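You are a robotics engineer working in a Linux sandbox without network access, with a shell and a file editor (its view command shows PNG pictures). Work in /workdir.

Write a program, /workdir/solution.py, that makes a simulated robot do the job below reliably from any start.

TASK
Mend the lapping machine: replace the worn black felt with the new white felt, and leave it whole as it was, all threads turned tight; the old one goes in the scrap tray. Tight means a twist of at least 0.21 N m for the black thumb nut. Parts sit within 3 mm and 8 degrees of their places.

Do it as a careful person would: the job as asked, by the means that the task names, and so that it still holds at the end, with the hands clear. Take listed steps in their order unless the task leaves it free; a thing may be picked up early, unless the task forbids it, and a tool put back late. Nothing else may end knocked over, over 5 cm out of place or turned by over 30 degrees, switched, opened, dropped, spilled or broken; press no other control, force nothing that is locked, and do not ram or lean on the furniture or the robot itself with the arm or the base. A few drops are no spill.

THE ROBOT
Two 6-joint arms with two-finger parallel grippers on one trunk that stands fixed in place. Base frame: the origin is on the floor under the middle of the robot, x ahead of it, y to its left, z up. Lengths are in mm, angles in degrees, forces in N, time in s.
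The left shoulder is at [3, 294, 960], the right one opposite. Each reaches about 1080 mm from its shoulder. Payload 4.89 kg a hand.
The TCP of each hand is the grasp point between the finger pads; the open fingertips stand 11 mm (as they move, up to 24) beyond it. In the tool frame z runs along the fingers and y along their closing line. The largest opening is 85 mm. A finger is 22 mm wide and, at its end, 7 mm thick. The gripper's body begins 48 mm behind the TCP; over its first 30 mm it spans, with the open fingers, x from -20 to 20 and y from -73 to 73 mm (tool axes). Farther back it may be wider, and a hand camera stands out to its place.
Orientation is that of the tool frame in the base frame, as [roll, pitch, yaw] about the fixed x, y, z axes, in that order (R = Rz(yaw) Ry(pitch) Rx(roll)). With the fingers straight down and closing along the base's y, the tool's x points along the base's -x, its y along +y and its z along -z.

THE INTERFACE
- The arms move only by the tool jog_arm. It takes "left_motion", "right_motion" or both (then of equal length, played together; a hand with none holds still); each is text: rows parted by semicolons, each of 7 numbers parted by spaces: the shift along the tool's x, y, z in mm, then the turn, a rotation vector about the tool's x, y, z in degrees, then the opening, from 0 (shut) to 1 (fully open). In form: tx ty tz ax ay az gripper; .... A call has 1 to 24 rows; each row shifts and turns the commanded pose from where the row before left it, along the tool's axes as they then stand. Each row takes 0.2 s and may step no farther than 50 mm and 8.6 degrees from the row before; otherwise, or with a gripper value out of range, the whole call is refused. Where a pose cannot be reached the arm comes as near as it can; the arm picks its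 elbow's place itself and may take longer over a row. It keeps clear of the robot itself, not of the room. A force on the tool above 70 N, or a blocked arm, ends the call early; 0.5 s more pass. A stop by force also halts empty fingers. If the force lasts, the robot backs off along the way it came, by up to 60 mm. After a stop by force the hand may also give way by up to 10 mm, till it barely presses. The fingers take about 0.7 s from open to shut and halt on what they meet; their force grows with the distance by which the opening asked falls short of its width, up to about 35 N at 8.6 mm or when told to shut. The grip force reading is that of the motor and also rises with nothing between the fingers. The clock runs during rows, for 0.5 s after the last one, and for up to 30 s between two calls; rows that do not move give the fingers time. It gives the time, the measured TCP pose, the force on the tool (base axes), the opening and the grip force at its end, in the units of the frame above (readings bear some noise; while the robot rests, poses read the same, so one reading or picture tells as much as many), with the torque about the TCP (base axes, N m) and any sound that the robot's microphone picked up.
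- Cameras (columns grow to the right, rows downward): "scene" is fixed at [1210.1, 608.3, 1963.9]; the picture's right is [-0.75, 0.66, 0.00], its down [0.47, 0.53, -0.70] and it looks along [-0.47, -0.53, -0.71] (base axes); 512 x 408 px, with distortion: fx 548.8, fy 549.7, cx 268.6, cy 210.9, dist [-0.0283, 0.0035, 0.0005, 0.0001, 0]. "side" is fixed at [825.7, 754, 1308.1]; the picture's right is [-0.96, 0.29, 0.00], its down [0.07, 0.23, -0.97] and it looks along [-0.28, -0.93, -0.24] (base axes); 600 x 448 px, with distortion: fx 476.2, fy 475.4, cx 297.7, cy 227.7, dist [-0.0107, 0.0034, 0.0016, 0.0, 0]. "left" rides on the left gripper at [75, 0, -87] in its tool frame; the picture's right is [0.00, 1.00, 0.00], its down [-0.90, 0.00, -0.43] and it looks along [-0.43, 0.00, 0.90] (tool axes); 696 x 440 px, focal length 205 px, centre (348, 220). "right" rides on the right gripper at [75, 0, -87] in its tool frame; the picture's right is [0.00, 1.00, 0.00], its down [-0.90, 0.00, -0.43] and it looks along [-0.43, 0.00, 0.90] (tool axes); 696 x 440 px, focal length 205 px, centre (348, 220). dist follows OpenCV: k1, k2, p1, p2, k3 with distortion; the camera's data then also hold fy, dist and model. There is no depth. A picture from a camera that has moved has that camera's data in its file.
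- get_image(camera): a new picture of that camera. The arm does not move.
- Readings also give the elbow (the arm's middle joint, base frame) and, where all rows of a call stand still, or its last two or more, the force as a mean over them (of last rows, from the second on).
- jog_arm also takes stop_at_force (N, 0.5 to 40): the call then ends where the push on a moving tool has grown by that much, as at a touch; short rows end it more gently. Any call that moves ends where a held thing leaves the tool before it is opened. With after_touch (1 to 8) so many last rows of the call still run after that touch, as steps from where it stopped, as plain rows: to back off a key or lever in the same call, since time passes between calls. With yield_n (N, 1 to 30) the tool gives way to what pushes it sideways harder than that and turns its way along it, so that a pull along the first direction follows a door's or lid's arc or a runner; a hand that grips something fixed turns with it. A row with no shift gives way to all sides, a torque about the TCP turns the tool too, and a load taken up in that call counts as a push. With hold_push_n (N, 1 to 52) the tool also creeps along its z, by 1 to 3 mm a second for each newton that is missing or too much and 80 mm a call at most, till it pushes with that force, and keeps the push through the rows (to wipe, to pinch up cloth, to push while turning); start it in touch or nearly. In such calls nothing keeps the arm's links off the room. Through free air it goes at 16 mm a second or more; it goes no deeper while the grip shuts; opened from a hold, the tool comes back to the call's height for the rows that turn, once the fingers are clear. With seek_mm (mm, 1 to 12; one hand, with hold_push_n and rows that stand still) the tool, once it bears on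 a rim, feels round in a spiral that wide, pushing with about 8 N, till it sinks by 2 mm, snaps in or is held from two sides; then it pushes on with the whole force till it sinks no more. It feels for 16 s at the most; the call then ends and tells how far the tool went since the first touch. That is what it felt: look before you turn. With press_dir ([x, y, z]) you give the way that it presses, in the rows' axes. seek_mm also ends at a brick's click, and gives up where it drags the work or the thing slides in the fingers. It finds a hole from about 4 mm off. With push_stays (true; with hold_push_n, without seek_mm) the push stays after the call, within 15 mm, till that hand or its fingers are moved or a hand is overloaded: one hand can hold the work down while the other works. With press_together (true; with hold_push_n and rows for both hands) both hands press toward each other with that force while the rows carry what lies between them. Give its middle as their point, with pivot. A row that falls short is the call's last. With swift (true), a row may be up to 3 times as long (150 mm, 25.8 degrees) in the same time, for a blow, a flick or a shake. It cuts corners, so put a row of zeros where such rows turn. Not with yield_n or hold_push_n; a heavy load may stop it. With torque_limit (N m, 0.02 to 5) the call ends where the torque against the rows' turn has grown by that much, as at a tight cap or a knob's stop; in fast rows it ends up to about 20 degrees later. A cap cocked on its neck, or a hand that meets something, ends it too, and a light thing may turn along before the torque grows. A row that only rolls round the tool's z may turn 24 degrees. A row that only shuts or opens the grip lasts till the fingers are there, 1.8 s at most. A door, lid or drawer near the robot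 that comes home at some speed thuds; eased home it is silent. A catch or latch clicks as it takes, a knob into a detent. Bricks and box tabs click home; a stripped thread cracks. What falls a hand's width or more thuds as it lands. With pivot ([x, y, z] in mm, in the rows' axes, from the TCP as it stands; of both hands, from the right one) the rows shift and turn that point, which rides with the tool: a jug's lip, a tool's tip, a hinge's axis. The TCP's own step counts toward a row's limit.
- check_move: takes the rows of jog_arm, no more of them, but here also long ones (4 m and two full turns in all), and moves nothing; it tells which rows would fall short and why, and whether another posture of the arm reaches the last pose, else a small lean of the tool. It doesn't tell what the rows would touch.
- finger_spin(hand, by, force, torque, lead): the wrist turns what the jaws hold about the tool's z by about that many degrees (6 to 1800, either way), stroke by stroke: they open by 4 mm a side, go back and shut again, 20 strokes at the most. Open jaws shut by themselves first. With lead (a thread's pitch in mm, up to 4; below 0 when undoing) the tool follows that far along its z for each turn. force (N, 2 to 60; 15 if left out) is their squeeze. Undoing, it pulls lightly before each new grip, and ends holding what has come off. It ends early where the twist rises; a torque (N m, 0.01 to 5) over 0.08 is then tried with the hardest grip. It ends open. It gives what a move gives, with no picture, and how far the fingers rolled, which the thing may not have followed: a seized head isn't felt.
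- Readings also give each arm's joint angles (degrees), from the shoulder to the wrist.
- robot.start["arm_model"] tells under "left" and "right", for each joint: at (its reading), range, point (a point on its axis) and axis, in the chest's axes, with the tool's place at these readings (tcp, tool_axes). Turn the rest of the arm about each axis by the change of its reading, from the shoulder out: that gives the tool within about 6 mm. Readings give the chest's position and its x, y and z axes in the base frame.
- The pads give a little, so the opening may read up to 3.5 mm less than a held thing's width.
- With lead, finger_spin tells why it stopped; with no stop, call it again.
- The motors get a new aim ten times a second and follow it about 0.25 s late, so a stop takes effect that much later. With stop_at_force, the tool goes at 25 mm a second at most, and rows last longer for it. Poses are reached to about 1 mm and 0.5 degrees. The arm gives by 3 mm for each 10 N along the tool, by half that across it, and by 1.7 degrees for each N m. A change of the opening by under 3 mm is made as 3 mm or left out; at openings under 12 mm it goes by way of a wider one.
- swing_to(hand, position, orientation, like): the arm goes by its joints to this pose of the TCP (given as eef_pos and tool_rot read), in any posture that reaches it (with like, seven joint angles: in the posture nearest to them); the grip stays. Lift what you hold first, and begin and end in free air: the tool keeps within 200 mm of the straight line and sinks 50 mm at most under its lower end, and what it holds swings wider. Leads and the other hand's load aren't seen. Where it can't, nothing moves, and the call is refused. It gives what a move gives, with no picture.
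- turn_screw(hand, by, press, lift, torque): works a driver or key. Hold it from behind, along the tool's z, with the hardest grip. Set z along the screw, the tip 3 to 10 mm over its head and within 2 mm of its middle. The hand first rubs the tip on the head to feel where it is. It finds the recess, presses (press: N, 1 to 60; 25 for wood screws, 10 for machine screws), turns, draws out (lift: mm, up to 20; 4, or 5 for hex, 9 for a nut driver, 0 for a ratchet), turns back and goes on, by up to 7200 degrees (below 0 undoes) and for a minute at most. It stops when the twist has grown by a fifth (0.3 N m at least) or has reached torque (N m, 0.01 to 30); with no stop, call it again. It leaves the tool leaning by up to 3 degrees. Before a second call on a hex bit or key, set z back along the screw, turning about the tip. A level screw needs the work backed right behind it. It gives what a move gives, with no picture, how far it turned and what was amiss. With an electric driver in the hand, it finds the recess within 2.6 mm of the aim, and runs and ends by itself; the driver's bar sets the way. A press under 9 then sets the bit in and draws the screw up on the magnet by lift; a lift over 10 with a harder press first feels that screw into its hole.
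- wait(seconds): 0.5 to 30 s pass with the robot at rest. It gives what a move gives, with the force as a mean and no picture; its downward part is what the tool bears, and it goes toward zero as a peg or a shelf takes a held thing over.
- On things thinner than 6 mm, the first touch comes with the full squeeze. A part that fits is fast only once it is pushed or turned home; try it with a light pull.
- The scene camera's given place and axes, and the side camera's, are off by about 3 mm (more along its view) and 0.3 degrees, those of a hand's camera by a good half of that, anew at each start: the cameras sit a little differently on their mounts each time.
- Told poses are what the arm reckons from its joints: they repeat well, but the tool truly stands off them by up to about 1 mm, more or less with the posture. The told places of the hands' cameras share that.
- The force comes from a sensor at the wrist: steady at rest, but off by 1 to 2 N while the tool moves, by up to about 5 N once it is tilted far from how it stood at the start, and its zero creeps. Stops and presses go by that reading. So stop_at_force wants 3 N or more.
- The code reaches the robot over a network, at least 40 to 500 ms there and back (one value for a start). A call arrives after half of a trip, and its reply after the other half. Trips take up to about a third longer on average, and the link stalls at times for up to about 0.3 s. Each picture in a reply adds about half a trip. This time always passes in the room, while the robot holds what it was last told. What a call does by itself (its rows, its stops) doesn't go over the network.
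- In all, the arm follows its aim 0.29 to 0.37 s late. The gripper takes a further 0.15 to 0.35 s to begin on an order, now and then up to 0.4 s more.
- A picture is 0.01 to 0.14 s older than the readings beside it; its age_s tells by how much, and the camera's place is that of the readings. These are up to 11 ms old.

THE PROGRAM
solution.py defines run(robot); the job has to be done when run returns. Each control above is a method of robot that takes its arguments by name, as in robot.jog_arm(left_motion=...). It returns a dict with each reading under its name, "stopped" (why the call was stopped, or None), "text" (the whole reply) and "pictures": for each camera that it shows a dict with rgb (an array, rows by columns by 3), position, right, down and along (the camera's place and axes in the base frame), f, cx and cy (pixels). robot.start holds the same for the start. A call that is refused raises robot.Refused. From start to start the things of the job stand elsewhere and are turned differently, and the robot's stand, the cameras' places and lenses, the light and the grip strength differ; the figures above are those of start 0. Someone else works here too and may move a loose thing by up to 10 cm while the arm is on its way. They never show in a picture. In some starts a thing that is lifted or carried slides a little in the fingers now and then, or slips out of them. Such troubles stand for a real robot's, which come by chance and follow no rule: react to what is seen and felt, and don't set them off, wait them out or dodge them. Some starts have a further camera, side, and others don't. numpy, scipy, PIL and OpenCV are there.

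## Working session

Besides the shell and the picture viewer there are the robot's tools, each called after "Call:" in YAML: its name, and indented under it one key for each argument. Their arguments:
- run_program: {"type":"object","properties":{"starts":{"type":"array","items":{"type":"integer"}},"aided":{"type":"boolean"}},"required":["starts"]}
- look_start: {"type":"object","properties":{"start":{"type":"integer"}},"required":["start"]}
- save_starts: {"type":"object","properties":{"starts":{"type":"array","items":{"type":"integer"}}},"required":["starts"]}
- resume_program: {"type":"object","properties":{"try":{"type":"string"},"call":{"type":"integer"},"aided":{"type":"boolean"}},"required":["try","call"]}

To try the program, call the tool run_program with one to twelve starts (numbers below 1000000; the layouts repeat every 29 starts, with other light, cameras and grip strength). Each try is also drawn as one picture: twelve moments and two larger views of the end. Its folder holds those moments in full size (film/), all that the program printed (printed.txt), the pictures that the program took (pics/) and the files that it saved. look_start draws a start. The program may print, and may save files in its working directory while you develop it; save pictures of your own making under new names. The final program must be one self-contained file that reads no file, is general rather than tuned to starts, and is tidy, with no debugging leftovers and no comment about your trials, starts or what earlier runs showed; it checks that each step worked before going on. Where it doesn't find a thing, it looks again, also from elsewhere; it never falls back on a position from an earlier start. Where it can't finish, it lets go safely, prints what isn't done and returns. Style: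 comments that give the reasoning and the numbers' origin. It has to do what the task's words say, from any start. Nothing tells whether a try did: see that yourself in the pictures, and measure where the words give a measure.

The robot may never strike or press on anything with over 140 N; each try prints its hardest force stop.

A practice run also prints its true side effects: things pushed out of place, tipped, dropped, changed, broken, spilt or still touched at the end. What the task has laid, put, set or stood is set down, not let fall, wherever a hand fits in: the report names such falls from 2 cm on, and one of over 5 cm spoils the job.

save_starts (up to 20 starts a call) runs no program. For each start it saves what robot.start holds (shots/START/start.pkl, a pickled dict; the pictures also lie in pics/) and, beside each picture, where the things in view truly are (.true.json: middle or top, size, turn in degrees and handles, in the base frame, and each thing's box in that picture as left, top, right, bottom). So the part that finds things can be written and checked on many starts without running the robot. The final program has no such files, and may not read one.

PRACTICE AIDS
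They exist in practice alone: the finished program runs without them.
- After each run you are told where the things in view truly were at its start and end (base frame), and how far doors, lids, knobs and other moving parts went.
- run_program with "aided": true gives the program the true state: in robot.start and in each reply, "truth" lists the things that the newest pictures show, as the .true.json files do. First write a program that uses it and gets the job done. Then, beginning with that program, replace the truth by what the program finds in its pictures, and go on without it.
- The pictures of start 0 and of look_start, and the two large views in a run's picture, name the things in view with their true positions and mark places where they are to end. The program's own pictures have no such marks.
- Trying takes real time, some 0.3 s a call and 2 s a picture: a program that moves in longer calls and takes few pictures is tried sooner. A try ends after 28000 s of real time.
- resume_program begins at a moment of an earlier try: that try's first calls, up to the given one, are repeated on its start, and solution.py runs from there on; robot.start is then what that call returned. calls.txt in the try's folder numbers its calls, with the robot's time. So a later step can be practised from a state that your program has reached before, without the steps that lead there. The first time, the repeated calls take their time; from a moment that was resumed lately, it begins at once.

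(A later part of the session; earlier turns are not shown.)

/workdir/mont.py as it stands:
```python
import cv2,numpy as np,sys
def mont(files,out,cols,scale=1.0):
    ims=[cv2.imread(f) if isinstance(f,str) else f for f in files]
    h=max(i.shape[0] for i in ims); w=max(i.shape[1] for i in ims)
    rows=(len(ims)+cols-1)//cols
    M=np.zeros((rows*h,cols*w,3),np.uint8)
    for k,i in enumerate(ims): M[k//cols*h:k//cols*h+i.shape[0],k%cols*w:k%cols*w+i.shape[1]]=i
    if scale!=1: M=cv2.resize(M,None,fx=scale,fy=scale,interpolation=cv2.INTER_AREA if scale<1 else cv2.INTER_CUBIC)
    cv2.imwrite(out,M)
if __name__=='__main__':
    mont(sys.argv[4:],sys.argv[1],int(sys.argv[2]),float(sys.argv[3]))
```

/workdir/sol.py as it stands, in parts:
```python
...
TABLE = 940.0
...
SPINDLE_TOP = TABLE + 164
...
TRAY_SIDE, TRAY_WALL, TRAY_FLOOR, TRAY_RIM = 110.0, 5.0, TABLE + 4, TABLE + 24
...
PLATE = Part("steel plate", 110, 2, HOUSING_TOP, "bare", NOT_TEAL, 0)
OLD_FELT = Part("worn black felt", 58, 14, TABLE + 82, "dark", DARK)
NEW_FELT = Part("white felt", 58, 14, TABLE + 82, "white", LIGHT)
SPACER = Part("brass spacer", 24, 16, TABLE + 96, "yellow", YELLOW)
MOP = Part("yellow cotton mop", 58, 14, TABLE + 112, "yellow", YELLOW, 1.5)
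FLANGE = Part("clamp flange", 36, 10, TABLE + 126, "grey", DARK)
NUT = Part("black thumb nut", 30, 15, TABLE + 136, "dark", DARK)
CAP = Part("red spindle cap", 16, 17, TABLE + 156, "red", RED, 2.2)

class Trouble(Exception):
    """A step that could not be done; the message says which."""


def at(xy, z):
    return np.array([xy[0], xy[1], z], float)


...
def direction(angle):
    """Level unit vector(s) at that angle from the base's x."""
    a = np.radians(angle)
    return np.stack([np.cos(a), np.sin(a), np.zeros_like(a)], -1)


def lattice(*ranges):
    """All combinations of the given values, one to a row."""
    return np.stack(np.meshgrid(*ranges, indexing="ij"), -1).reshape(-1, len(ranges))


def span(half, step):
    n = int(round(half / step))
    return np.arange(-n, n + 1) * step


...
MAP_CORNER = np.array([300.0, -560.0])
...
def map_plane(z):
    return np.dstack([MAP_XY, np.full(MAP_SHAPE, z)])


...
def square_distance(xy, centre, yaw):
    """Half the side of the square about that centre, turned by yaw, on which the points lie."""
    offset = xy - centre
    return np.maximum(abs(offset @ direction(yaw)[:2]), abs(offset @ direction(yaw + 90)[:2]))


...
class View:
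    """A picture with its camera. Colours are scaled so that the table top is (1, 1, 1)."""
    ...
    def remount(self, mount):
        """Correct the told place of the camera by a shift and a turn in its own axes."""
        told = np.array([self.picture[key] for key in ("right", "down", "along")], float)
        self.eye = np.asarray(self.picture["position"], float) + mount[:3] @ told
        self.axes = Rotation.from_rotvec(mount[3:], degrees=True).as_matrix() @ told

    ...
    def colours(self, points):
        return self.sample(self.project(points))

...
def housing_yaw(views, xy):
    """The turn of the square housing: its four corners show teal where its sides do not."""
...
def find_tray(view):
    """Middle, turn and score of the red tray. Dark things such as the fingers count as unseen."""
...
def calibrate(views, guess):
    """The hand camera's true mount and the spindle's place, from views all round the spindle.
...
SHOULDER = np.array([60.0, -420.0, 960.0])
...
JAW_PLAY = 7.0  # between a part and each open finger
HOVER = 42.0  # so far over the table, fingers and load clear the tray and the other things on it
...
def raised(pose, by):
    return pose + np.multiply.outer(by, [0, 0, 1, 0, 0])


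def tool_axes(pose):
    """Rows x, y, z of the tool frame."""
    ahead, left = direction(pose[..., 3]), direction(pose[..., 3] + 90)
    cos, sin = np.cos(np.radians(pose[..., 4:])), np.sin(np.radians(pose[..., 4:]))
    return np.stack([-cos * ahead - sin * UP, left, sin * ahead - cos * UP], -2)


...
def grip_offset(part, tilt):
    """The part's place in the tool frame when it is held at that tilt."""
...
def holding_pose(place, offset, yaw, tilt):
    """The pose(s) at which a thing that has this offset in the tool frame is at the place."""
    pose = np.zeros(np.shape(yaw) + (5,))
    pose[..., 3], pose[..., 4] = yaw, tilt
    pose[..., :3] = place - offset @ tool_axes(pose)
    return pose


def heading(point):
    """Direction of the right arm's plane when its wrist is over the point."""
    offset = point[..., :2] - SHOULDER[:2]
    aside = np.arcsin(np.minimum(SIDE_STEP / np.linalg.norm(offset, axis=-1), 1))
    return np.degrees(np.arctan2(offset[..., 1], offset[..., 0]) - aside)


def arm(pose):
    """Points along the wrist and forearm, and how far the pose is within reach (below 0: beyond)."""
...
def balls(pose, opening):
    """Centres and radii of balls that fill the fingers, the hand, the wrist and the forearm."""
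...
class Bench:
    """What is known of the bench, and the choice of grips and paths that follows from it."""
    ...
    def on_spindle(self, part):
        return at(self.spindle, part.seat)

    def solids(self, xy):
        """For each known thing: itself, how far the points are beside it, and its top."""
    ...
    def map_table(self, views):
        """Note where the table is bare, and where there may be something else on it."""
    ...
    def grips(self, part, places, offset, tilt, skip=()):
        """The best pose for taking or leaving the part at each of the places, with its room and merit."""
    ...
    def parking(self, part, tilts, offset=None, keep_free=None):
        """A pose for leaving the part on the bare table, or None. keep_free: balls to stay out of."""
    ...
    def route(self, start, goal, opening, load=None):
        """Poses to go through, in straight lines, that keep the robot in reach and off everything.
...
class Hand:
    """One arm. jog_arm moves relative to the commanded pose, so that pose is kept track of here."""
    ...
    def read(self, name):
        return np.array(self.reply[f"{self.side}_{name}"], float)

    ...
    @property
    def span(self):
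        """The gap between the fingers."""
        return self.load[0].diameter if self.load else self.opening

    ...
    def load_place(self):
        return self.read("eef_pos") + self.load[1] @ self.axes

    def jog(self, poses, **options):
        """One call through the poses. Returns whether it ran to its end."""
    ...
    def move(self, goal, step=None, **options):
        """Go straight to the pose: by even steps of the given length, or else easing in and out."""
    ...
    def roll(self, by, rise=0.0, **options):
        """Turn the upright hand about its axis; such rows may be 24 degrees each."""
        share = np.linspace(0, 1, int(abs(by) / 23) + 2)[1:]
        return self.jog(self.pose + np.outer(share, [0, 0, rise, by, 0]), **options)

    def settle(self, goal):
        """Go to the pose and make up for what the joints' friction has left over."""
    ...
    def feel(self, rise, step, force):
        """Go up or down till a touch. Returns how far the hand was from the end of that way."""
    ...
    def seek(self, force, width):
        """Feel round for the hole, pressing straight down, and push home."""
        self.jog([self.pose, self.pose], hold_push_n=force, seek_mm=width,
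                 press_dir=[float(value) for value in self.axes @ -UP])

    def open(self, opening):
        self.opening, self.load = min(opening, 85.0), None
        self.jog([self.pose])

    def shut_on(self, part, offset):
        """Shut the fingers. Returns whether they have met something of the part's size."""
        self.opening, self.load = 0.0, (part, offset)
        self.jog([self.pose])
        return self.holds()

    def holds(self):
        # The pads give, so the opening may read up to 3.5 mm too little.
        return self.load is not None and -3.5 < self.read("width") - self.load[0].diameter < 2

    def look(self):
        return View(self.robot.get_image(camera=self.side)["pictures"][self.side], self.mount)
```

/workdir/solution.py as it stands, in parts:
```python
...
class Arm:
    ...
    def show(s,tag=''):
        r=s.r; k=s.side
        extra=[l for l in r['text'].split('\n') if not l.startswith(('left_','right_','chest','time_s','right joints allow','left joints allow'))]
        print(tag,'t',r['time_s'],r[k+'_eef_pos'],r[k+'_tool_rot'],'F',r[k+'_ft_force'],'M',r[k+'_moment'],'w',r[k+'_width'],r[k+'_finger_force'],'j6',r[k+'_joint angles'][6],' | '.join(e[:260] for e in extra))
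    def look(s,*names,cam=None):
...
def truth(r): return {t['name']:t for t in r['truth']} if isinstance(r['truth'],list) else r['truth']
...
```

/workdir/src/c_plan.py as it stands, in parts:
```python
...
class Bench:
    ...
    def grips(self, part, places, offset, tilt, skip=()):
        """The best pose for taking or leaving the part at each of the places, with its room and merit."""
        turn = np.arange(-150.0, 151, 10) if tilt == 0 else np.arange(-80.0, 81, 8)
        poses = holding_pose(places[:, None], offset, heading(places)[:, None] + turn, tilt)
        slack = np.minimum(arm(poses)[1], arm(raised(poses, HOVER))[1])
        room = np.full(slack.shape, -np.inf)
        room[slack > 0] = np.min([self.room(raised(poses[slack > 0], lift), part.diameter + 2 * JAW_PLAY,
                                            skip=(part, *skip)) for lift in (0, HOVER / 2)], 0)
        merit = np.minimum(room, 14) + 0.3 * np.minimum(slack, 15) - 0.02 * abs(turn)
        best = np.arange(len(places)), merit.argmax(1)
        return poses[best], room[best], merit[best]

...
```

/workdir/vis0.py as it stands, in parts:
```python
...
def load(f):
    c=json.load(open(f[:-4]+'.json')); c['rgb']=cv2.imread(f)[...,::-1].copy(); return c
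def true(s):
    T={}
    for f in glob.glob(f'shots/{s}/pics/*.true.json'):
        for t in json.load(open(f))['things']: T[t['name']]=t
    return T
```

```bash
cd /workdir && python3 - <<'E'
import re
s=open('src/d_hand.py').read()
s=s.replace("    def span(self):\n        \"\"\"The gap between the fingers.\"\"\"","    def gap(self):\n        \"\"\"Between the fingers.\"\"\"")
open('src/d_hand.py','w').write(s)
s=open('src/a_head.py').read()
s=s.replace('''class Trouble(Exception):
    """A step that could not be done; the message says which."""
''','''class Trouble(Exception):
    """A step has not worked; the message says what was seen or felt."""
''')
open('src/a_head.py','w').write(s)
E
cat > src/e_job.py <<'E'


# --------------------------------------------------------------------------------- the job

STACK = (CAP, NUT, FLANGE, MOP, SPACER)  # from the top down
# The felt sits so deep on the spindle that an upright palm would meet the tip; tilted, it passes.
FELT_TILT = 30.0
OVER_TIP = 16.0  # gap between a carried part and the spindle's tip
LOOKOUT_HEIGHT = SPINDLE_TOP + 50

PITCH = 1.25  # of the M8 thread
STROKE = 320.0  # what the wrist can turn in one go
TIGHT = 0.31  # half as much again as the 0.21 asked for, which covers the sensor's error


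class Job:
    def __init__(self, robot):
        self.robot = robot
        self.hand = Hand(robot, "right")
        self.bench = None
        self.mounted = {*STACK, OLD_FELT}  # the parts on the spindle
        self.spots = {}  # for each part of the stack, the hand's pose for parking it
        self.bias = np.zeros(2)  # the spindle as felt, less the spindle as seen
        self.turns_undone = 0.0

    # ---- getting about

    def travel(self, goal):
        hand = self.hand
        for pose in self.bench.route(hand.pose, goal, hand.gap, hand.load):
            if not hand.move(pose):
                raise Trouble(f"the arm was stopped on its way ({hand.reply['stopped']})")

    def lookouts(self):
        """Poses from which the hand camera overlooks the bench, those beside the machine first."""
        offset = self.bench.spindle - SHOULDER[:2]
        bearing, distance = np.degrees(np.arctan2(offset[1], offset[0])), min(np.linalg.norm(offset), 790)
        for turn, nearer in ((12, 0), (25, 0), (0, 90), (38, 0), (-10, 0), (20, 130)):
            point = at(SHOULDER + (distance - nearer) * direction(bearing + turn), LOOKOUT_HEIGHT)
            yield np.r_[point, heading(point), 0]

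    def over_spindle(self, height, turn=0.0):
        point = at(self.bench.spindle, height)
        return np.r_[point, heading(point) + turn, 0]

    def spindle_pose(self, offset, tilt, underside):
        """The pose that puts a held part on the spindle's axis at that height."""
        place = at(self.bench.spindle, underside)
        return holding_pose(place, offset, heading(place), tilt)

    # ---- finding things

    def find_machine(self):
        """Find the machine from afar, then go over it to measure it and the hand camera's mount."""
        def views():
            yield [View(picture) for picture in self.robot.start["pictures"].values()]
            for y in (-250, 0, 200):
                self.hand.move(np.array([560, y, 1280, 0, 0]))
                yield [self.hand.look(), View(self.robot.get_image(camera="scene")["pictures"]["scene"])]

        for group in views():
            place, score = max((find_round(view, PLATE, PLATE.seat) for view in group), key=lambda found: found[1])
            if score > 0.3:
                self.bench = Bench(place)
                self.bench.places = {part: self.bench.on_spindle(part) for part in self.mounted}
                self.travel(self.over_spindle(LOOKOUT_HEIGHT))
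                place, score = find_round(self.hand.look(), PLATE, PLATE.seat, place, 130)
                if score > 0.3 and self.measure_machine(place[:2]):
                    return
        raise Trouble("the machine was not found")

    def measure_machine(self, guess):
        hand = self.hand
        self.move_machine(guess)
        views = []
        for turn in (-120, 0, 120):
            pose = self.over_spindle(CAP.seat + CAP.height + 27, turn)
            hand.move(np.r_[pose[:3], hand.pose[3:]])
            hand.roll(pose[3] - hand.pose[3])
            hand.move(pose)
            views.append(hand.look())
        mount, spindle, misfit = calibrate(views, guess)
        if misfit > 1.5:
            return False
        hand.mount = mount
        for view in views:
            view.remount(mount)
        self.move_machine(spindle)
        self.bench.housing_yaw = housing_yaw(views, spindle)
        self.machine_views = views
        hand.roll(-120)
        return True

    def move_machine(self, spindle):
        self.bench.spindle = np.array(spindle)
        self.bench.places.update({part: self.bench.on_spindle(part) for part in self.mounted})

    def survey(self):
        """Find the white felt and the tray, and map the bare table."""
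        bench, views = self.bench, []
        best = {NEW_FELT: (None, 0.0), "tray": (None, 0.0, 0.0)}
        for pose in self.lookouts():
            self.travel(pose)
            view = self.hand.look()
            views.append(view)
            best[NEW_FELT] = max(best[NEW_FELT], find_round(view, NEW_FELT, TABLE, pose, 280), key=lambda found: found[-1])
            best["tray"] = max(best["tray"], find_tray(view), key=lambda found: found[-1])
            if len(views) >= 2 and best[NEW_FELT][-1] > 0.35 and best["tray"][-1] > 0.6:
                break
        else:
            raise Trouble("the white felt or the tray was not found")
        bench.places[NEW_FELT] = best[NEW_FELT][0]
        bench.tray, bench.tray_yaw = best["tray"][:2]
        bench.map_table(views + self.machine_views)

    def plan_parking(self):
        """Choose places for the whole stack at once, so that none is in the way of another's grip."""
        bench = self.bench
        known = dict(bench.places)
        keep_free = list(zip(*balls(self.table_grip(NEW_FELT, FELT_TILT), NEW_FELT.diameter + 2 * JAW_PLAY)))
        # The thin and the threaded parts need an upright hand, which reaches less far, so they choose first.
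        for part in (NUT, FLANGE, CAP, MOP, SPACER):
            if part in self.mounted:
                pose = bench.parking(part, (0, 15, 30) if part in (MOP, SPACER) else (0,), keep_free=keep_free)
                if pose is None:
                    bench.places = known
                    raise Trouble(f"there is no room on the table for the {part.name}")
                self.spots[part] = pose
                bench.places[part] = pose[:3] + grip_offset(part, pose[4]) @ tool_axes(pose)
                keep_free += zip(*balls(pose, part.diameter + 2 * JAW_PLAY))
        bench.places = known

    def tilt_for(self, part):
        return round(self.spots[part][4]) if part in self.spots else FELT_TILT

    def table_grip(self, part, tilt):
        poses, room, _ = self.bench.grips(part, self.bench.places[part][None], grip_offset(part, tilt), tilt)
        if room[0] < 0:
            raise Trouble(f"the {part.name} lies where the hand cannot get at it")
        return poses[0]

    # ---- taking parts

    def pick(self, part):
        """Take a part from the table."""
        hand, bench, tilt = self.hand, self.bench, self.tilt_for(part)
        hand.opening = part.diameter + 2 * JAW_PLAY
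        for _ in range(4):
            pose = self.table_grip(part, tilt)
            self.travel(raised(pose, HOVER))
            expected = bench.places[part]
            seen, score = find_round(hand.look(), part, expected[2], expected, 12)
            if score < 0.25:
                raise Trouble(f"the {part.name} is not where it was")
            bench.places[part] = seen
            if np.linalg.norm(seen - expected) < 5:
                break
        offset = grip_offset(part, tilt)
        pose = holding_pose(seen, offset, pose[3], tilt)
        hand.settle(raised(pose, part.height + 6))
        self.grip(part, offset, pose)
        hand.move(raised(pose, HOVER))

    def grip(self, part, offset, pose):
        hand = self.hand
        if hand.feel(pose[2] - hand.pose[2], 5, 5) > 1:
            raise Trouble(f"the fingers met something above the {part.name}")
        if not hand.shut_on(part, offset):
            raise Trouble(f"the fingers missed the {part.name}")
        del self.bench.places[part]
        self.mounted.discard(part)

    def take_off(self, part):
        """Take the topmost part off the spindle."""
        hand, tilt = self.hand, self.tilt_for(part)
        hand.opening = part.diameter + 2 * JAW_PLAY
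        offset = grip_offset(part, tilt)
        clear = self.spindle_pose(offset, tilt, SPINDLE_TOP + OVER_TIP)
        self.travel(clear)
        self.check_machine()
        pose = self.spindle_pose(offset, tilt, part.seat)
        hand.settle(raised(pose, part.height + 6))
        if part is NUT:
            hand.feel(pose[2] - hand.pose[2], 5, 5)
            self.centre_on_nut()
            self.unscrew()
            del self.bench.places[part]
            self.mounted.discard(part)
        else:
            self.grip(part, offset, pose)
        hand.move(raised(hand.pose, SPINDLE_TOP + OVER_TIP - hand.load_place[2]), step=10)
        self.check_load(part)

    def check_machine(self):
        seen, score = find_round(self.hand.look(), PLATE, PLATE.seat, self.bench.spindle, 12)

    def check_load(self, part):
        if not self.hand.holds():
            raise Trouble(f"the {part.name} has slipped out")
        self.hand.look()

    # ---- the nut

    def centre_on_nut(self):
        """Feel where the spindle is: jaws that shut off centre are pushed sideways."""
        hand, offset = self.hand, grip_offset(NUT, 0)
        height = hand.pose[2]
        for turn in (120, 30, -60, -150):
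            hand.roll(self.over_spindle(height, turn)[3] - hand.pose[3])
            hand.settle(self.over_spindle(height, turn))
            free = hand.read("ft_force")
            if not hand.shut_on(NUT, offset):
                raise Trouble("the fingers missed the nut")
            hand.jog([hand.pose])
            line = hand.axes[1]
            push = (hand.read("ft_force") - free) @ line
            off = (hand.read("eef_pos") - at(self.bench.spindle, height)) @ line + 0.15 * push
            self.move_machine(self.bench.spindle + off * line[:2])
            hand.open(NUT.diameter + 2 * JAW_PLAY)

    def regrip_nut(self, underside, turn):
        hand, offset = self.hand, grip_offset(NUT, 0)
        if hand.load:
            hand.open(NUT.diameter + 2 * JAW_PLAY)
        pose = self.over_spindle(underside + offset[2], turn)
        hand.roll(pose[3] - hand.pose[3])
        hand.settle(pose)
        if not hand.shut_on(NUT, offset):
            raise Trouble("the fingers missed the nut")

    def nut_is_free(self):
        """Try the nut with a light pull."""
        hand = self.hand
        before = hand.read("ft_force")[2]
        hand.move(raised(hand.pose, 2))
        free = before - hand.read("ft_force")[2] < 2.5
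        if not free:
            hand.move(raised(hand.pose, -2))
        return free

    def unscrew(self):
        lead = PITCH * STROKE / 360
        for stroke in range(14):
            self.regrip_nut(NUT.seat + stroke * lead, -STROKE / 2)
            if not self.hand.roll(STROKE, lead):
                raise Trouble("the nut would not turn")
            self.turns_undone = (stroke + 1) * STROKE / 360
            if stroke >= 4 and self.nut_is_free():
                return
        raise Trouble("the nut does not come off")

    def screw_down(self):
        hand, lead = self.hand, PITCH * STROKE / 360
        underside = hand.load_place[2]
        for stroke in range(12):
            if stroke:
                self.regrip_nut(max(underside - stroke * lead, NUT.seat), STROKE / 2)
            if not hand.roll(-STROKE, -lead, torque_limit=0.1):
                break
        else:
            raise Trouble("the nut turns without coming home")
        self.regrip_nut(NUT.seat, 60)
        slack = hand.read("moment")[2]
        for _ in range(50):
            hand.roll(-3.0)
            if hand.read("moment")[2] - slack > TIGHT:
                return
        raise Trouble("the nut does not get tight")

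    # ---- leaving parts

    def set_down(self, part, pose):
        """Lower the held part until it bears, let go and draw back."""
        hand = self.hand
        hand.settle(raised(pose, 8))
        above = hand.feel(-12, 2, 3) - 4
        if abs(above) > 3:
            raise Trouble(f"the {part.name} did not come to rest where it should")
        self.bench.places[part] = at(hand.load_place, (pose[:3] + hand.load[1] @ tool_axes(pose))[2])
        hand.open(part.diameter + 2 * JAW_PLAY)
        hand.move(raised(pose, HOVER))
        find_round(hand.look(), part, self.bench.places[part][2], self.bench.places[part], 12)

    def park(self, part):
        self.travel(raised(self.spots[part], HOVER))
        self.check_load(part)
        self.set_down(part, self.spots[part])

    def scrap(self, part):
        hand, bench = self.hand, self.bench
        for _ in range(4):
            places = at(bench.tray, TRAY_FLOOR) + lattice(span(12, 4), span(12, 4), [0])
            poses, room, merit = bench.grips(part, places, hand.load[1], FELT_TILT)
            inside = square_distance(places[:, :2], bench.tray, bench.tray_yaw)
            pose = poses[(merit - 0.3 * inside).argmax()]
            self.travel(raised(pose, HOVER))
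            self.check_load(part)
            break
        self.set_down(part, pose)

    def fit(self, part):
        """Put the held part on the spindle and bring it home."""
        hand, tilt = self.hand, self.tilt_for(part)
        offset = hand.load[1]
        self.travel(self.spindle_pose(offset, tilt, SPINDLE_TOP + OVER_TIP))
        self.check_load(part)
        self.check_machine()
        pose = self.spindle_pose(offset, tilt, SPINDLE_TOP + 6)
        if part is NUT:
            hand.roll(STROKE / 2)
            pose[3] += STROKE / 2
        hand.settle(pose)
        if hand.feel(-11, 3, 4) > 1:
            hand.seek(20 if part is CAP else 8, 5)
            if hand.load_place[2] > SPINDLE_TOP - 3:
                raise Trouble(f"the {part.name} did not go onto the spindle")
        if part is CAP:
            hand.feel(part.seat - 5 - hand.load_place[2], 2, 16)
        else:
            if part is not NUT and hand.load_place[2] > part.seat + 12:
                hand.feel(part.seat + 8 - hand.load_place[2], 5, 6)
            hand.feel(part.seat - 4 - hand.load_place[2], 2, 3)
        if part is NUT:
            self.screw_down()
        elif abs(hand.load_place[2] - part.seat) > 2.5:
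            raise Trouble(f"the {part.name} did not reach its seat")
        self.mounted.add(part)
        self.bench.places[part] = self.bench.on_spindle(part)
        hand.open(part.diameter + 2 * JAW_PLAY)
        hand.move(raised(hand.pose, SPINDLE_TOP + OVER_TIP - part.seat), step=15)
        if part is NUT:
            hand.roll(self.over_spindle(0)[3] - hand.pose[3])
        hand.look()

    def work(self):
        Hand(self.robot, "left").move(np.array([400, 480, 1280, 0, 0]))
        self.find_machine()
        self.survey()
        self.plan_parking()
        for part in STACK:
            self.take_off(part)
            self.park(part)
        self.take_off(OLD_FELT)
        self.scrap(OLD_FELT)
        for part in (NEW_FELT, *STACK[::-1]):
            self.pick(part)
            self.check_load(part)
            self.fit(part)


def run(robot):
    Job(robot).work()
E
cat > src/z_dev.py <<'E'


# ======================= development wrapper
import pickle as _pickle, traceback as _tb, time as _time, functools as _ft
np.set_printoptions(precision=1, suppress=True, linewidth=220)
_LOG = None
_N = [0]
_TRUTH = {}
def _log(*a):
    print(*a, file=_LOG, flush=True)
def _short(v):
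    if isinstance(v, Part): return v.name.split()[-1] if v not in (NEW_FELT, OLD_FELT) else v.name.split()[0]
    if isinstance(v, np.ndarray): return np.array2string(v, precision=2) if v.size < 9 else 'arr'
    if isinstance(v, (float, np.floating)): return '%.2f' % v
    if isinstance(v, (tuple, list)): return '(' + ' '.join(_short(x) for x in v) + ')' if len(v) < 7 else 'list'
    if isinstance(v, (int, str, bool, np.bool_, type(None))): return str(v)
    if callable(v): return getattr(v, '__name__', '.')
    return '.'
class _Robot:
    def __init__(s, robot):
        s._r = robot; s.start = robot.start; s.Refused = robot.Refused; s.job = None; s.looks = []
        s._truth(robot.start)
    def _truth(s, r):
        for t in r.get('truth') or []:
            c = t.get('centre') or t.get('top'); old = _TRUTH.get(t['name'])
            if old is None or np.linalg.norm(np.subtract(c, old[0])) > 1.5 or abs(t.get('tilt', 0) - old[1]) > 2:
                _log('      TRUE', t['name'], c, 'yaw', t.get('yaw'), 'tilt', t.get('tilt'))
                _TRUTH[t['name']] = (c, t.get('tilt', 0))
    def __getattr__(s, name):
        def call(**k):
            r = getattr(s._r, name)(**k); _N[0] += 1
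            if name == 'get_image':
                _log('   #%d look' % _N[0], k['camera']); s._truth(r)
                if s.job is not None and s.job.bench is not None:
                    h = s.job.hand; b = s.job.bench
                    s.looks.append(dict(n=_N[0], pose=h.pose.copy(), pos=h.read('eef_pos'), rot=h.read('tool_rot'), mount=h.mount.copy(), load=h.load and (h.load[0].name, h.load[1]), opening=h.opening,
                        spindle=b.spindle.copy(), places={p.name: v.copy() for p, v in b.places.items()}, truth=r.get('truth'), who=[f.name for f in _tb.extract_stack()[-6:-2]]))
                    _pickle.dump(s.looks, open('looks.pkl', 'wb'))
                return r
            o = {a: b for a, b in k.items() if 'motion' not in a}
            rows = (k.get('right_motion') or k.get('left_motion') or '').count(';') + 1
            heard = [l for l in r['text'].split('\n') if l.startswith('heard') or 'reach' in l or 'since the first' in l]
            _log('   #%d t%.0f r%d' % (_N[0], r['time_s'], rows), o or '', r['right_eef_pos'], 'j6 %.0f' % r['right_joint angles'][6], 'F', r['right_ft_force'], 'Mz', r['right_moment'][2], 'w', r['right_width'],
                 (str(r['stopped'])[:110] if r['stopped'] else ''), ' | '.join(h[:150] for h in heard))
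            return r
        return call
def _trace(f, name, before=True):
    @_ft.wraps(f)
    def g(*a, **k):
        if before: _log('>', name, *[_short(x) for x in a[1:]])
        t = _time.process_time()
        try: r = f(*a, **k)
        except Trouble as e:
            _log('!!', name, e); raise
        if r is not None: _log('  =', name, *([] if before else [_short(x) for x in a[1:]]), '->', _short(r), '(%.1fs)' % (_time.process_time() - t))
        return r
    return g
_run = run
def run(robot):
    global _LOG, find_round, find_tray, calibrate
    _LOG = open('log.txt', 'w'); R = _Robot(robot)
    find_round = _trace(find_round, 'find_round', False); find_tray = _trace(find_tray, 'find_tray', False); calibrate = _trace(calibrate, 'calibrate', False)
    for n in ('route', 'parking'): setattr(Bench, n, _trace(getattr(Bench, n), n, False))
    for n, f in list(vars(Job).items()):
        if callable(f) and n not in ('__init__', 'lookouts', 'over_spindle', 'spindle_pose', 'tilt_for', 'travel'): setattr(Job, n, _trace(f, n))
    init = Job.__init__
    def init2(self, *a): init(self, *a); R.job = self
    Job.__init__ = init2
    try: _run(R)
    except Exception as e:
        _log(_tb.format_exc()); print('FAILED', repr(e)[:200])
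    j = R.job
    if j is not None and j.bench is not None:
        b = j.bench
        _pickle.dump(dict(spindle=b.spindle, yaw=b.housing_yaw, tray=b.tray, tray_yaw=b.tray_yaw, to_edge=None if b.to_edge is None else b.to_edge.astype(np.float16), spots={p.name: v for p, v in j.spots.items()}, mount=j.hand.mount), open('bench.pkl', 'wb'))
    print('calls', _N[0])
E
cat > build.sh <<'E'
cd /workdir; cat src/[a-y]_*.py > sol.py
if [ "$1" = dev ]; then cat sol.py src/z_dev.py > solution.py; fi
if [ "$1" = final ]; then cp sol.py solution.py; fi
python3 -c "import sol"
E
sh build.sh dev
cat > t5.py <<'E'
from sol import *; from vis0 import load,true; import pickle,time,glob
from mont import mont
np.set_printoptions(precision=1,suppress=True)
ims=[]
class R: pass
for s in (0,3,7,9,10,14,16,23):
    T=pickle.load(open(f'runs/012_start{s}/truth.pkl','rb')); m=np.array(T['lapping machine']['centre'][:2])
    fs=sorted(glob.glob(f'runs/012_start{s}/pics/*right.png'))[1:]
    V=[View(load(f)) for f in fs]
    j=Job.__new__(Job); j.mounted={*STACK,OLD_FELT}; j.spots={}
    b=j.bench=Bench(m); j.move_machine(m); b.housing_yaw=T['lapping machine']['yaw']; b.tray=np.array(T['scrap tray']['top'][:2]); b.tray_yaw=T['scrap tray']['yaw']; b.places[NEW_FELT]=at(T['white felt']['centre'],TABLE)
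    t=time.time(); b.map_table(V[:4]); t1=time.time()
    try: j.plan_parking()
    except Trouble as e: print(e)
    print(s,'%.1f %.1f'%(t1-t,time.time()-t1),{p.name.split()[-1]:v[3:] for p,v in j.spots.items()})
    im=np.nan_to_num(V[0].colours(map_plane(TABLE)))[...,::-1]*200; im=np.clip(im,0,255).astype(np.uint8).copy()
    im[b.to_edge==0]//=2; im[b.to_clutter==0,2]=150
    P=lambda p:(int((p[1]-MAP_CORNER[1])/2),int((p[0]-MAP_CORNER[0])/2))
    for p,v in list(j.spots.items())+[(NEW_FELT,j.table_grip(NEW_FELT,30))]:
        cv2.circle(im,P(v[:3]+grip_offset(p,v[4])@tool_axes(v)),int(p.radius/2),(255,0,0),1)
        for c,r in zip(*balls(v,p.diameter+14)):
            if c[2]-r<960: cv2.circle(im,P(c),int(r/2),(0,160,0),1)
    ims.append(im[100:360,80:460][::-1,::-1])
mont(ims,'v/m1.png',4)
E
python3 t5.py
```

```text
0 0.6 2.2 {'nut': array([-5.4,  0. ]), 'flange': array([19.5,  0. ]), 'cap': array([21.3,  0. ]), 'mop': array([23.8,  0. ]), 'spacer': array([60.5,  0. ])}
3 0.5 2.8 {'nut': array([14.,  0.]), 'flange': array([-58.2,   0. ]), 'cap': array([5.7, 0. ]), 'mop': array([14., 15.]), 'spacer': array([18.8,  0. ])}
7 0.5 4.0 {'nut': array([13.4,  0. ]), 'flange': array([20.8,  0. ]), 'cap': array([18.6,  0. ]), 'mop': array([19.3,  0. ]), 'spacer': array([41.6,  0. ])}
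9 0.5 3.7 {'nut': array([17.,  0.]), 'flange': array([37.5,  0. ]), 'cap': array([13.2,  0. ]), 'mop': array([25.9,  0. ]), 'spacer': array([21.6,  0. ])}
the white felt lies where the hand cannot get at it
10 0.6 0.0 {}Traceback (most recent call last):
  File "/workdir/t5.py", line 19, in <module>
    for p,v in list(j.spots.items())+[(NEW_FELT,j.table_grip(NEW_FELT,30))]:
                                                ~~~~~~~~~~~~^^^^^^^^^^^^^
  File "/workdir/sol.py", line 833, in table_grip
    raise Trouble(f"the {part.name} lies where the hand cannot get at it")
sol.Trouble: the white felt lies where the hand cannot get at it
```

View /workdir/v/m1.png

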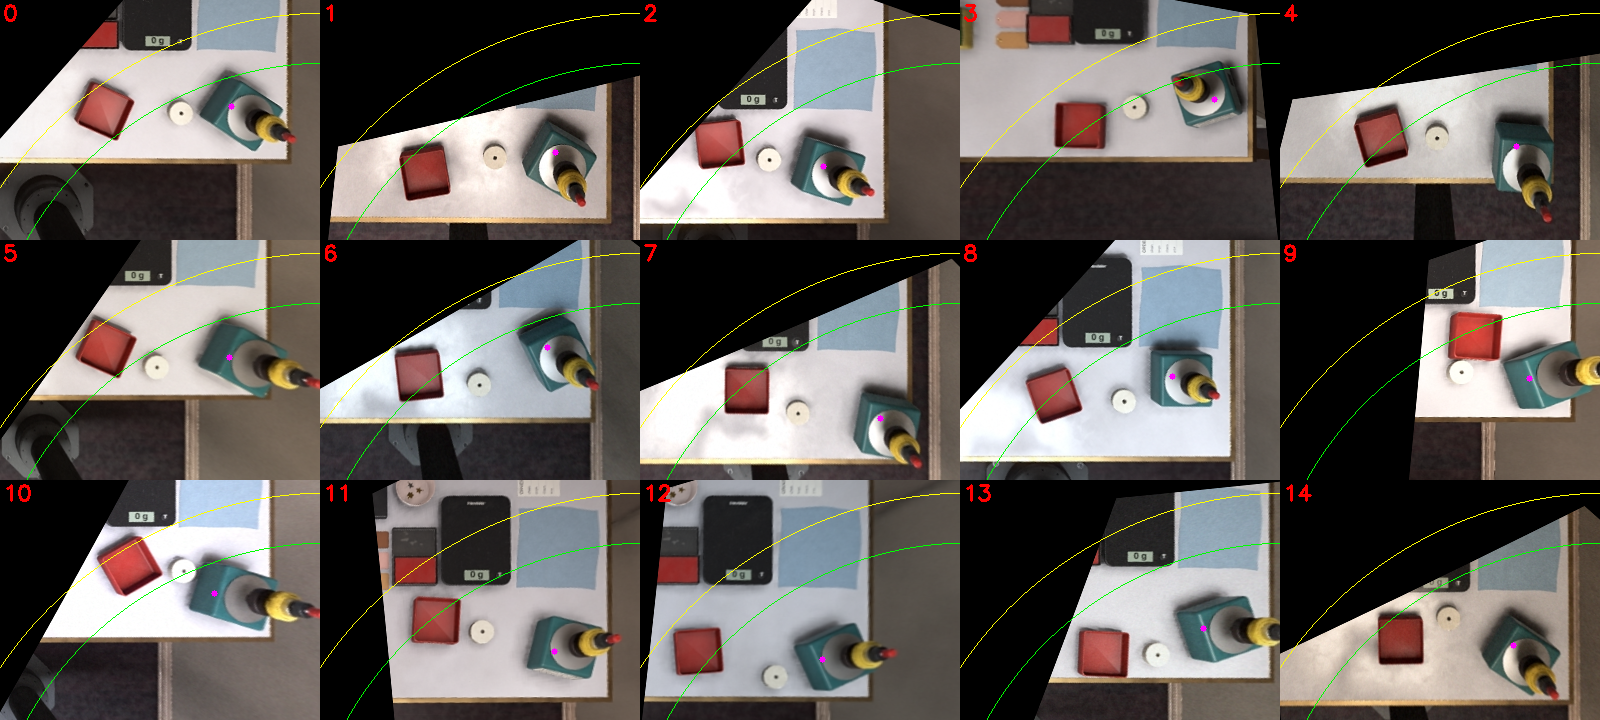

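```bash
cd /workdir && cat > t6.py <<'E'
from sol import *; from vis0 import load,true
np.set_printoptions(precision=0,suppress=True,linewidth=200)
for s in range(29):
    T=true(s); m=np.array(T['lapping machine']['centre'][:2])
    if 'white felt' not in T: print(s,'no felt'); continue
    b=Bench(m); b.housing_yaw=T['lapping machine']['yaw']; tt=T['scrap tray']; b.tray=np.array((tt.get('top') or tt['centre'])[:2]); b.tray_yaw=tt['yaw']; f=b.places[NEW_FELT]=at(T['white felt']['centre'],TABLE)
    out=[]
    for tilt in (30,25,-30):
        turn=np.arange(-165,166,5.); P=holding_pose(f,grip_offset(NEW_FELT,tilt),heading(f)+turn,tilt)
        sl=np.minimum(arm(P)[1],arm(raised(P,HOVER))[1]); r=np.minimum(*[b.room(raised(P,h),72,skip=(NEW_FELT,)) for h in (0,21)])
        r[sl<0]=-99; k=np.minimum(r,14)-0.01*abs(turn); i=k.argmax(); out.append('t%d: room %3.0f turn %4.0f slack %3.0f n%2d'%(tilt,r[i],turn[i],sl[i],(r>3).sum()))
    places=at(b.tray,TRAY_FLOOR)+lattice(span(12,4),span(12,4),[0]); P,r,me=b.grips(OLD_FELT,places,grip_offset(OLD_FELT,30),30); i=(me-0.3*square_distance(places[:,:2],b.tray,b.tray_yaw)).argmax()
    print(s,f[:2]-m,' | '.join(out),'| tray room %.0f slack %.0f'%(r[i],arm(raised(P[i],HOVER))[1]))
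E
python3 t6.py
```

```text
0 [-10. 131.] t30: room  17 turn  -65 slack  74 n10 | t25: room  16 turn  -65 slack  68 n10 | t-30: room  36 turn   85 slack   6 n10 | tray room 10 slack 60
1 [ -7. 149.] t30: room  15 turn  -45 slack 112 n24 | t25: room  17 turn  -50 slack 108 n31 | t-30: room  15 turn  -15 slack   0 n26 | tray room 9 slack 137
2 [ 20. 130.] t30: room  14 turn  -75 slack  81 n10 | t25: room  17 turn  -80 slack  72 n11 | t-30: room  19 turn   70 slack   6 n10 | tray room 6 slack 23
3 [-26. 189.] t30: room  29 turn    0 slack 165 n32 | t25: room  29 turn    0 slack 146 n33 | t-30: room  20 turn   85 slack   4 n37 | tray room 10 slack 137
4 [ 30. 201.] t30: room  24 turn    0 slack 165 n46 | t25: room  24 turn    0 slack 165 n48 | t-30: room  43 turn  -60 slack   6 n41 | tray room 9 slack 102
5 [-27. 187.] t30: room  16 turn  -10 slack 153 n34 | t25: room  16 turn    5 slack 158 n36 | t-30: room  17 turn  -75 slack  28 n32 | tray room 10 slack 66
6 [-88. 177.] t30: room  39 turn    0 slack 165 n41 | t25: room  39 turn    0 slack 165 n52 | t-30: room  35 turn  -50 slack   2 n45 | tray room 9 slack 103
7 [ 21. 209.] t30: room  29 turn    0 slack 165 n62 | t25: room  29 turn    0 slack 165 n65 | t-30: room  19 turn   30 slack   4 n60 | tray room 9 slack 144
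8 [-63. 128.] t30: room  14 turn  -40 slack 118 n24 | t25: room  15 turn  -45 slack 114 n29 | t-30: room  35 turn   40 slack   3 n25 | tray room 9 slack 126
9 [ 12. 184.] t30: room  17 turn  -15 slack 147 n12 | t25: room  16 turn  -15 slack 148 n13 | t-30: room  14 turn  145 slack  26 n 8 | tray room 10 slack 62
10 [55. 94.] t30: room   1 turn  -75 slack   9 n 0 | t25: room  -2 turn  -75 slack   6 n 0 | t-30: room   6 turn  100 slack   1 n 1 | tray room 8 slack 20
11 [ 45. 185.] t30: room  18 turn    0 slack 165 n44 | t25: room  18 turn    0 slack 165 n52 | t-30: room  17 turn   50 slack   0 n44 | tray room 9 slack 150
12 [-47. 127.] t30: room  17 turn  -35 slack 123 n29 | t25: room  16 turn  -35 slack 124 n29 | t-30: room  16 turn   20 slack  12 n30 | tray room 9 slack 104
13 [-66. 127.] t30: room  17 turn  -20 slack 141 n32 | t25: room  16 turn  -20 slack 141 n34 | t-30: room  15 turn   20 slack  52 n32 | tray room 9 slack 146
14 [ 77. 165.] t30: room  15 turn   -5 slack 159 n34 | t25: room  14 turn  -55 slack 103 n37 | t-30: room  23 turn  -55 slack  10 n36 | tray room 10 slack 146
15 [-21. 195.] t30: room  15 turn   20 slack 141 n11 | t25: room  15 turn   20 slack 142 n13 | t-30: room  14 turn -115 slack  59 n14 | tray room 9 slack 82
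16 [-52. 190.] t30: room  46 turn    0 slack 135 n27 | t25: room  48 turn    0 slack 115 n31 | t-30: room  15 turn  -85 slack  11 n31 | tray room 4 slack 48
17 [ 21. 160.] t30: room  15 turn  -20 slack 117 n19 | t25: room  16 turn    0 slack 112 n19 | t-30: room  20 turn  100 slack   7 n15 | tray room 9 slack 71
18 [ 75. 162.] t30: room  19 turn   -5 slack 159 n27 | t25: room  15 turn    0 slack 149 n30 | t-30: room  28 turn  -70 slack   8 n27 | tray room 9 slack 103
19 [-38. 126.] t30: room  17 turn  -25 slack 136 n20 | t25: room  15 turn  -25 slack 136 n21 | t-30: room  40 turn   75 slack  11 n19 | tray room 9 slack 36
20 [-90. 165.] t30: room  36 turn    0 slack 165 n54 | t25: room  36 turn    0 slack 165 n56 | t-30: room  14 turn   10 slack  32 n67 | tray room 9 slack 156
21 [-14. 172.] t30: room  15 turn   20 slack 141 n30 | t25: room  16 turn   15 slack 148 n37 | t-30: room  19 turn   75 slack   8 n24 | tray room 9 slack 81
22 [-59. 180.] t30: room  38 turn    0 slack 165 n50 | t25: room  40 turn    0 slack 165 n54 | t-30: room  41 turn  -10 slack   2 n61 | tray room 9 slack 96
23 [-20. 125.] t30: room  17 turn  -45 slack 113 n18 | t25: room  14 turn  -45 slack 114 n18 | t-30: room  20 turn   65 slack   5 n17 | tray room 8 slack 78
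24 [ 73. 176.] t30: room  32 turn    0 slack 165 n39 | t25: room  32 turn    0 slack 165 n44 | t-30: room  44 turn  -50 slack   6 n45 | tray room 9 slack 109
25 [ 23. 175.] t30: room  26 turn    0 slack 165 n52 | t25: room  28 turn    0 slack 165 n51 | t-30: room  37 turn    0 slack  17 n57 | tray room 9 slack 137
26 [-10. 116.] t30: room  14 turn  -60 slack  97 n12 | t25: room  16 turn  -65 slack  90 n13 | t-30: room  22 turn   75 slack   6 n12 | tray room 9 slack 148
27 [ 21. 109.] t30: room   9 turn  -85 slack   7 n 2 | t25: room   7 turn  -85 slack   8 n 1 | t-30: room   9 turn   95 slack  11 n 2 | tray room 9 slack 125
28 [-57. 102.] t30: room  15 turn  -55 slack 101 n19 | t25: room  14 turn  -55 slack 103 n22 | t-30: room  16 turn   55 slack  18 n20 | tray room 9 slack 83
```

```bash
cd /workdir && cat > t6.py <<'E'
from sol import *; from vis0 import load,true
np.set_printoptions(precision=0,suppress=True,linewidth=200)
def world(s):
    T=true(s); m=np.array(T['lapping machine']['centre'][:2])
    b=Bench(m); b.housing_yaw=T['lapping machine']['yaw']; tt=T['scrap tray']; b.tray=np.array((tt.get('top') or tt['centre'])[:2]); b.tray_yaw=tt['yaw']; b.places[NEW_FELT]=at(T['white felt']['centre'],TABLE); return b
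def best(b,f,tilt,op=72):
    turn=np.arange(-165,166,3.); P=holding_pose(f,grip_offset(NEW_FELT,tilt),heading(f)+turn,tilt)
    sl=np.minimum(arm(P)[1],arm(raised(P,HOVER))[1]); r=np.minimum(*[b.room(raised(P,h),op,skip=(NEW_FELT,)) for h in (0,21)])
    r[sl<0]=-99; k=np.minimum(r,14)-0.01*abs(turn); i=k.argmax(); return r[i],turn[i],sl[i],P[i]
if __name__=='__main__':
  for s in (10,27):
    b=world(s); f=b.places[NEW_FELT]; print(s,b.spindle,b.housing_yaw,f,b.tray)
    for tilt in (-30,-20,-10,0,10,20,30,35,40):
        r,t,sl,P=best(b,f,tilt); c,rad=balls(P,72); g={n:np.hypot(np.maximum(be,0),np.maximum(c[:,2]-top,0))-rad for n,be,top in b.solids(c[:,:2]) if isinstance(n,str)}
        print('  t%d: room %3.0f turn %4.0f slack %3.0f'%(tilt,r,t,sl),{n:(int(v.argmin()),round(v.min())) for n,v in g.items()})
  rng=np.random.default_rng(0); n=0; bad30=0; bad=0
  for s in range(29):
    b=world(s); f0=b.places.pop(NEW_FELT)
    for k in range(12):
        f=f0+rng.uniform(30,100)*direction(rng.uniform(0,360))
        if min(be for _,be,_ in b.solids(f[:2]))<29+8 or square_distance(f[:2],b.tray,b.tray_yaw)<60: continue
        n+=1
        if best(b,f,30)[0]<3:
            bad30+=1; alt=[round(best(b,f,t)[0]) for t in (-30,-15,0,15,40)]
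            if max(alt)<3: bad+=1
            print(s,f[:2]-b.spindle,round(np.linalg.norm(f[:2]-SHOULDER[:2])),alt)
  print(n,bad30,bad)
E
python3 t6.py
```

```text
10 [ 797. -137.] -107.0 [852. -43. 940.] [865.  91.]
  t-30: room   4 turn  102 slack   5 {'housing': (7, 4), 'spindle': (31, 19), 'tray': (17, 23)}
  t-20: room  -1 turn  102 slack   1 {'housing': (7, -1), 'spindle': (31, 23), 'tray': (16, 32)}
  t-10: room   7 turn -117 slack  21 {'housing': (20, 7), 'spindle': (27, 21), 'tray': (13, 44)}
  t0: room -99 turn    0 slack  -7 {'housing': (17, -16), 'spindle': (30, 44), 'tray': (6, 10)}
  t10: room   7 turn   63 slack  19 {'housing': (24, 7), 'spindle': (24, 10), 'tray': (0, 44)}
  t20: room  -4 turn  -75 slack   4 {'housing': (17, -4), 'spindle': (31, 30), 'tray': (6, 33)}
  t30: room   4 turn  -78 slack   2 {'housing': (17, 4), 'spindle': (31, 28), 'tray': (24, 19)}
  t35: room   6 turn  -78 slack   3 {'housing': (17, 6), 'spindle': (31, 31), 'tray': (24, 11)}
  t40: room   5 turn  -75 slack  14 {'housing': (10, 5), 'spindle': (31, 35), 'tray': (24, 8)}
27 [775. -97.] -108.0 [796.  12. 940.] [698. 182.]
  t-30: room  11 turn   93 slack   6 {'housing': (7, 11), 'spindle': (31, 40), 'tray': (26, 27)}
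  t-20: room   8 turn   90 slack   4 {'housing': (7, 8), 'spindle': (31, 36), 'tray': (26, 46)}
  t-10: room  13 turn   78 slack   0 {'housing': (7, 13), 'spindle': (24, 32), 'tray': (26, 64)}
  t0: room  14 turn   33 slack  15 {'housing': (18, 14), 'spindle': (24, 24), 'tray': (7, 70)}
  t10: room  10 turn  -99 slack   1 {'housing': (17, 10), 'spindle': (31, 47), 'tray': (24, 53)}
  t20: room   8 turn  -90 slack   1 {'housing': (17, 8), 'spindle': (31, 43), 'tray': (24, 34)}
  t30: room  11 turn  -87 slack   2 {'housing': (17, 11), 'spindle': (31, 48), 'tray': (24, 15)}
  t35: room   6 turn  -81 slack  17 {'housing': (17, 8), 'spindle': (31, 52), 'tray': (24, 6)}
  t40: room   1 turn  -75 slack  36 {'housing': (17, 4), 'spindle': (31, 60), 'tray': (24, 1)}
0 [64. 86.] 881 [-8, 1, -99, 0, -3]
0 [ 52. 104.] 878 [0, 4, -99, 0, 4]
10 [97. 84.] 911 [-7, 4, -99, 4, -3]
10 [133. 141.] 968 [-13, -99, -99, -99, 4]
244 4 1
```

```bash
cd /workdir && python3 - <<'E'
s=open('src/c_plan.py').read()
s=s.replace("turn = np.arange(-150.0, 151, 10) if tilt == 0 else np.arange(-80.0, 81, 8)","turn = span(150 if tilt < 20 else 100, 10 if len(places) > 1 else 3).astype(float)")
open('src/c_plan.py','w').write(s)
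s=open('src/e_job.py').read()
s=s.replace('''FELT_TILT = 30.0
''','''FELT_TILT = 30.0
TILTS = {CAP: (0,), NUT: (0,), FLANGE: (0,), MOP: (0, 15, 30), SPACER: (0, 15, 30),
         OLD_FELT: (30, 35, 40), NEW_FELT: (30, 35, 40)}
''')
s=s.replace("self.table_grip(NEW_FELT, FELT_TILT)","self.table_grip(NEW_FELT)")
s=s.replace("(0, 15, 30) if part in (MOP, SPACER) else (0,)","TILTS[part]")
s=s.replace('''    def table_grip(self, part, tilt):
        poses, room, _ = self.bench.grips(part, self.bench.places[part][None], grip_offset(part, tilt), tilt)
        if room[0] < 0:
            raise Trouble(f"the {part.name} lies where the hand cannot get at it")
        return poses[0]
''','''    def table_grip(self, part):
        place = self.bench.places[part][None]
        # By the time the new felt is taken, the spindle is bare.
        skip = self.mounted if part is NEW_FELT else ()
        poses, room, _ = max((self.bench.grips(part, place, grip_offset(part, tilt), tilt, skip) for tilt in TILTS[part]),
                             key=lambda grip: grip[2][0] - 0.2 * grip[0][0, 4])
        if room[0] < 0:
            raise Trouble(f"the {part.name} lies where the hand cannot get at it")
        return poses[0]
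''')
s=s.replace("hand, bench, tilt = self.hand, self.bench, self.tilt_for(part)","hand, bench = self.hand, self.bench")
s=s.replace("pose = self.table_grip(part, tilt)","pose = self.table_grip(part)")
s=s.replace('''        offset = grip_offset(part, tilt)
        pose = holding_pose(seen, offset, pose[3], tilt)''','''        offset = grip_offset(part, pose[4])
        pose = holding_pose(seen, offset, *pose[3:])''')
s=s.replace('''        hand, tilt = self.hand, self.tilt_for(part)
        offset = hand.load[1]''','''        hand, tilt = self.hand, round(self.hand.pose[4])
        offset = hand.load[1]''')
open('src/e_job.py','w').write(s)
E
sh build.sh dev; sed -i 's/j.table_grip(NEW_FELT,30)/j.table_grip(NEW_FELT)/' t5.py; python3 t5.py
```

```text
0 0.8 3.4 {'nut': array([-5.4,  0. ]), 'flange': array([19.5,  0. ]), 'cap': array([21.3,  0. ]), 'mop': array([23.8,  0. ]), 'spacer': array([60.5,  0. ])}
3 0.5 3.0 {'nut': array([14.,  0.]), 'flange': array([-58.2,   0. ]), 'cap': array([5.7, 0. ]), 'mop': array([14., 15.]), 'spacer': array([18.8,  0. ])}
7 0.5 4.3 {'nut': array([13.4,  0. ]), 'flange': array([20.8,  0. ]), 'cap': array([18.6,  0. ]), 'mop': array([19.3,  0. ]), 'spacer': array([41.6,  0. ])}
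9 0.5 2.5 {'nut': array([17.,  0.]), 'flange': array([37.5,  0. ]), 'cap': array([13.2,  0. ]), 'mop': array([25.9,  0. ]), 'spacer': array([21.6,  0. ])}
10 0.5 2.9 {'nut': array([21.4,  0. ]), 'flange': array([-8.4,  0. ]), 'cap': array([64.7,  0. ]), 'mop': array([26.9,  0. ]), 'spacer': array([-12.9,   0. ])}
14 0.6 4.4 {'nut': array([14.4,  0. ]), 'flange': array([29.1,  0. ]), 'cap': array([20.7,  0. ]), 'mop': array([25.4,  0. ]), 'spacer': array([31.7,  0. ])}
16 0.5 2.4 {'nut': array([13.2,  0. ]), 'flange': array([53.2,  0. ]), 'cap': array([51.2,  0. ]), 'mop': array([54.8,  0. ]), 'spacer': array([27.3, 15. ])}
23 0.5 3.6 {'nut': array([14.2,  0. ]), 'flange': array([22.5,  0. ]), 'cap': array([25.7,  0. ]), 'mop': array([31.6,  0. ]), 'spacer': array([-20.7,   0. ])}
```

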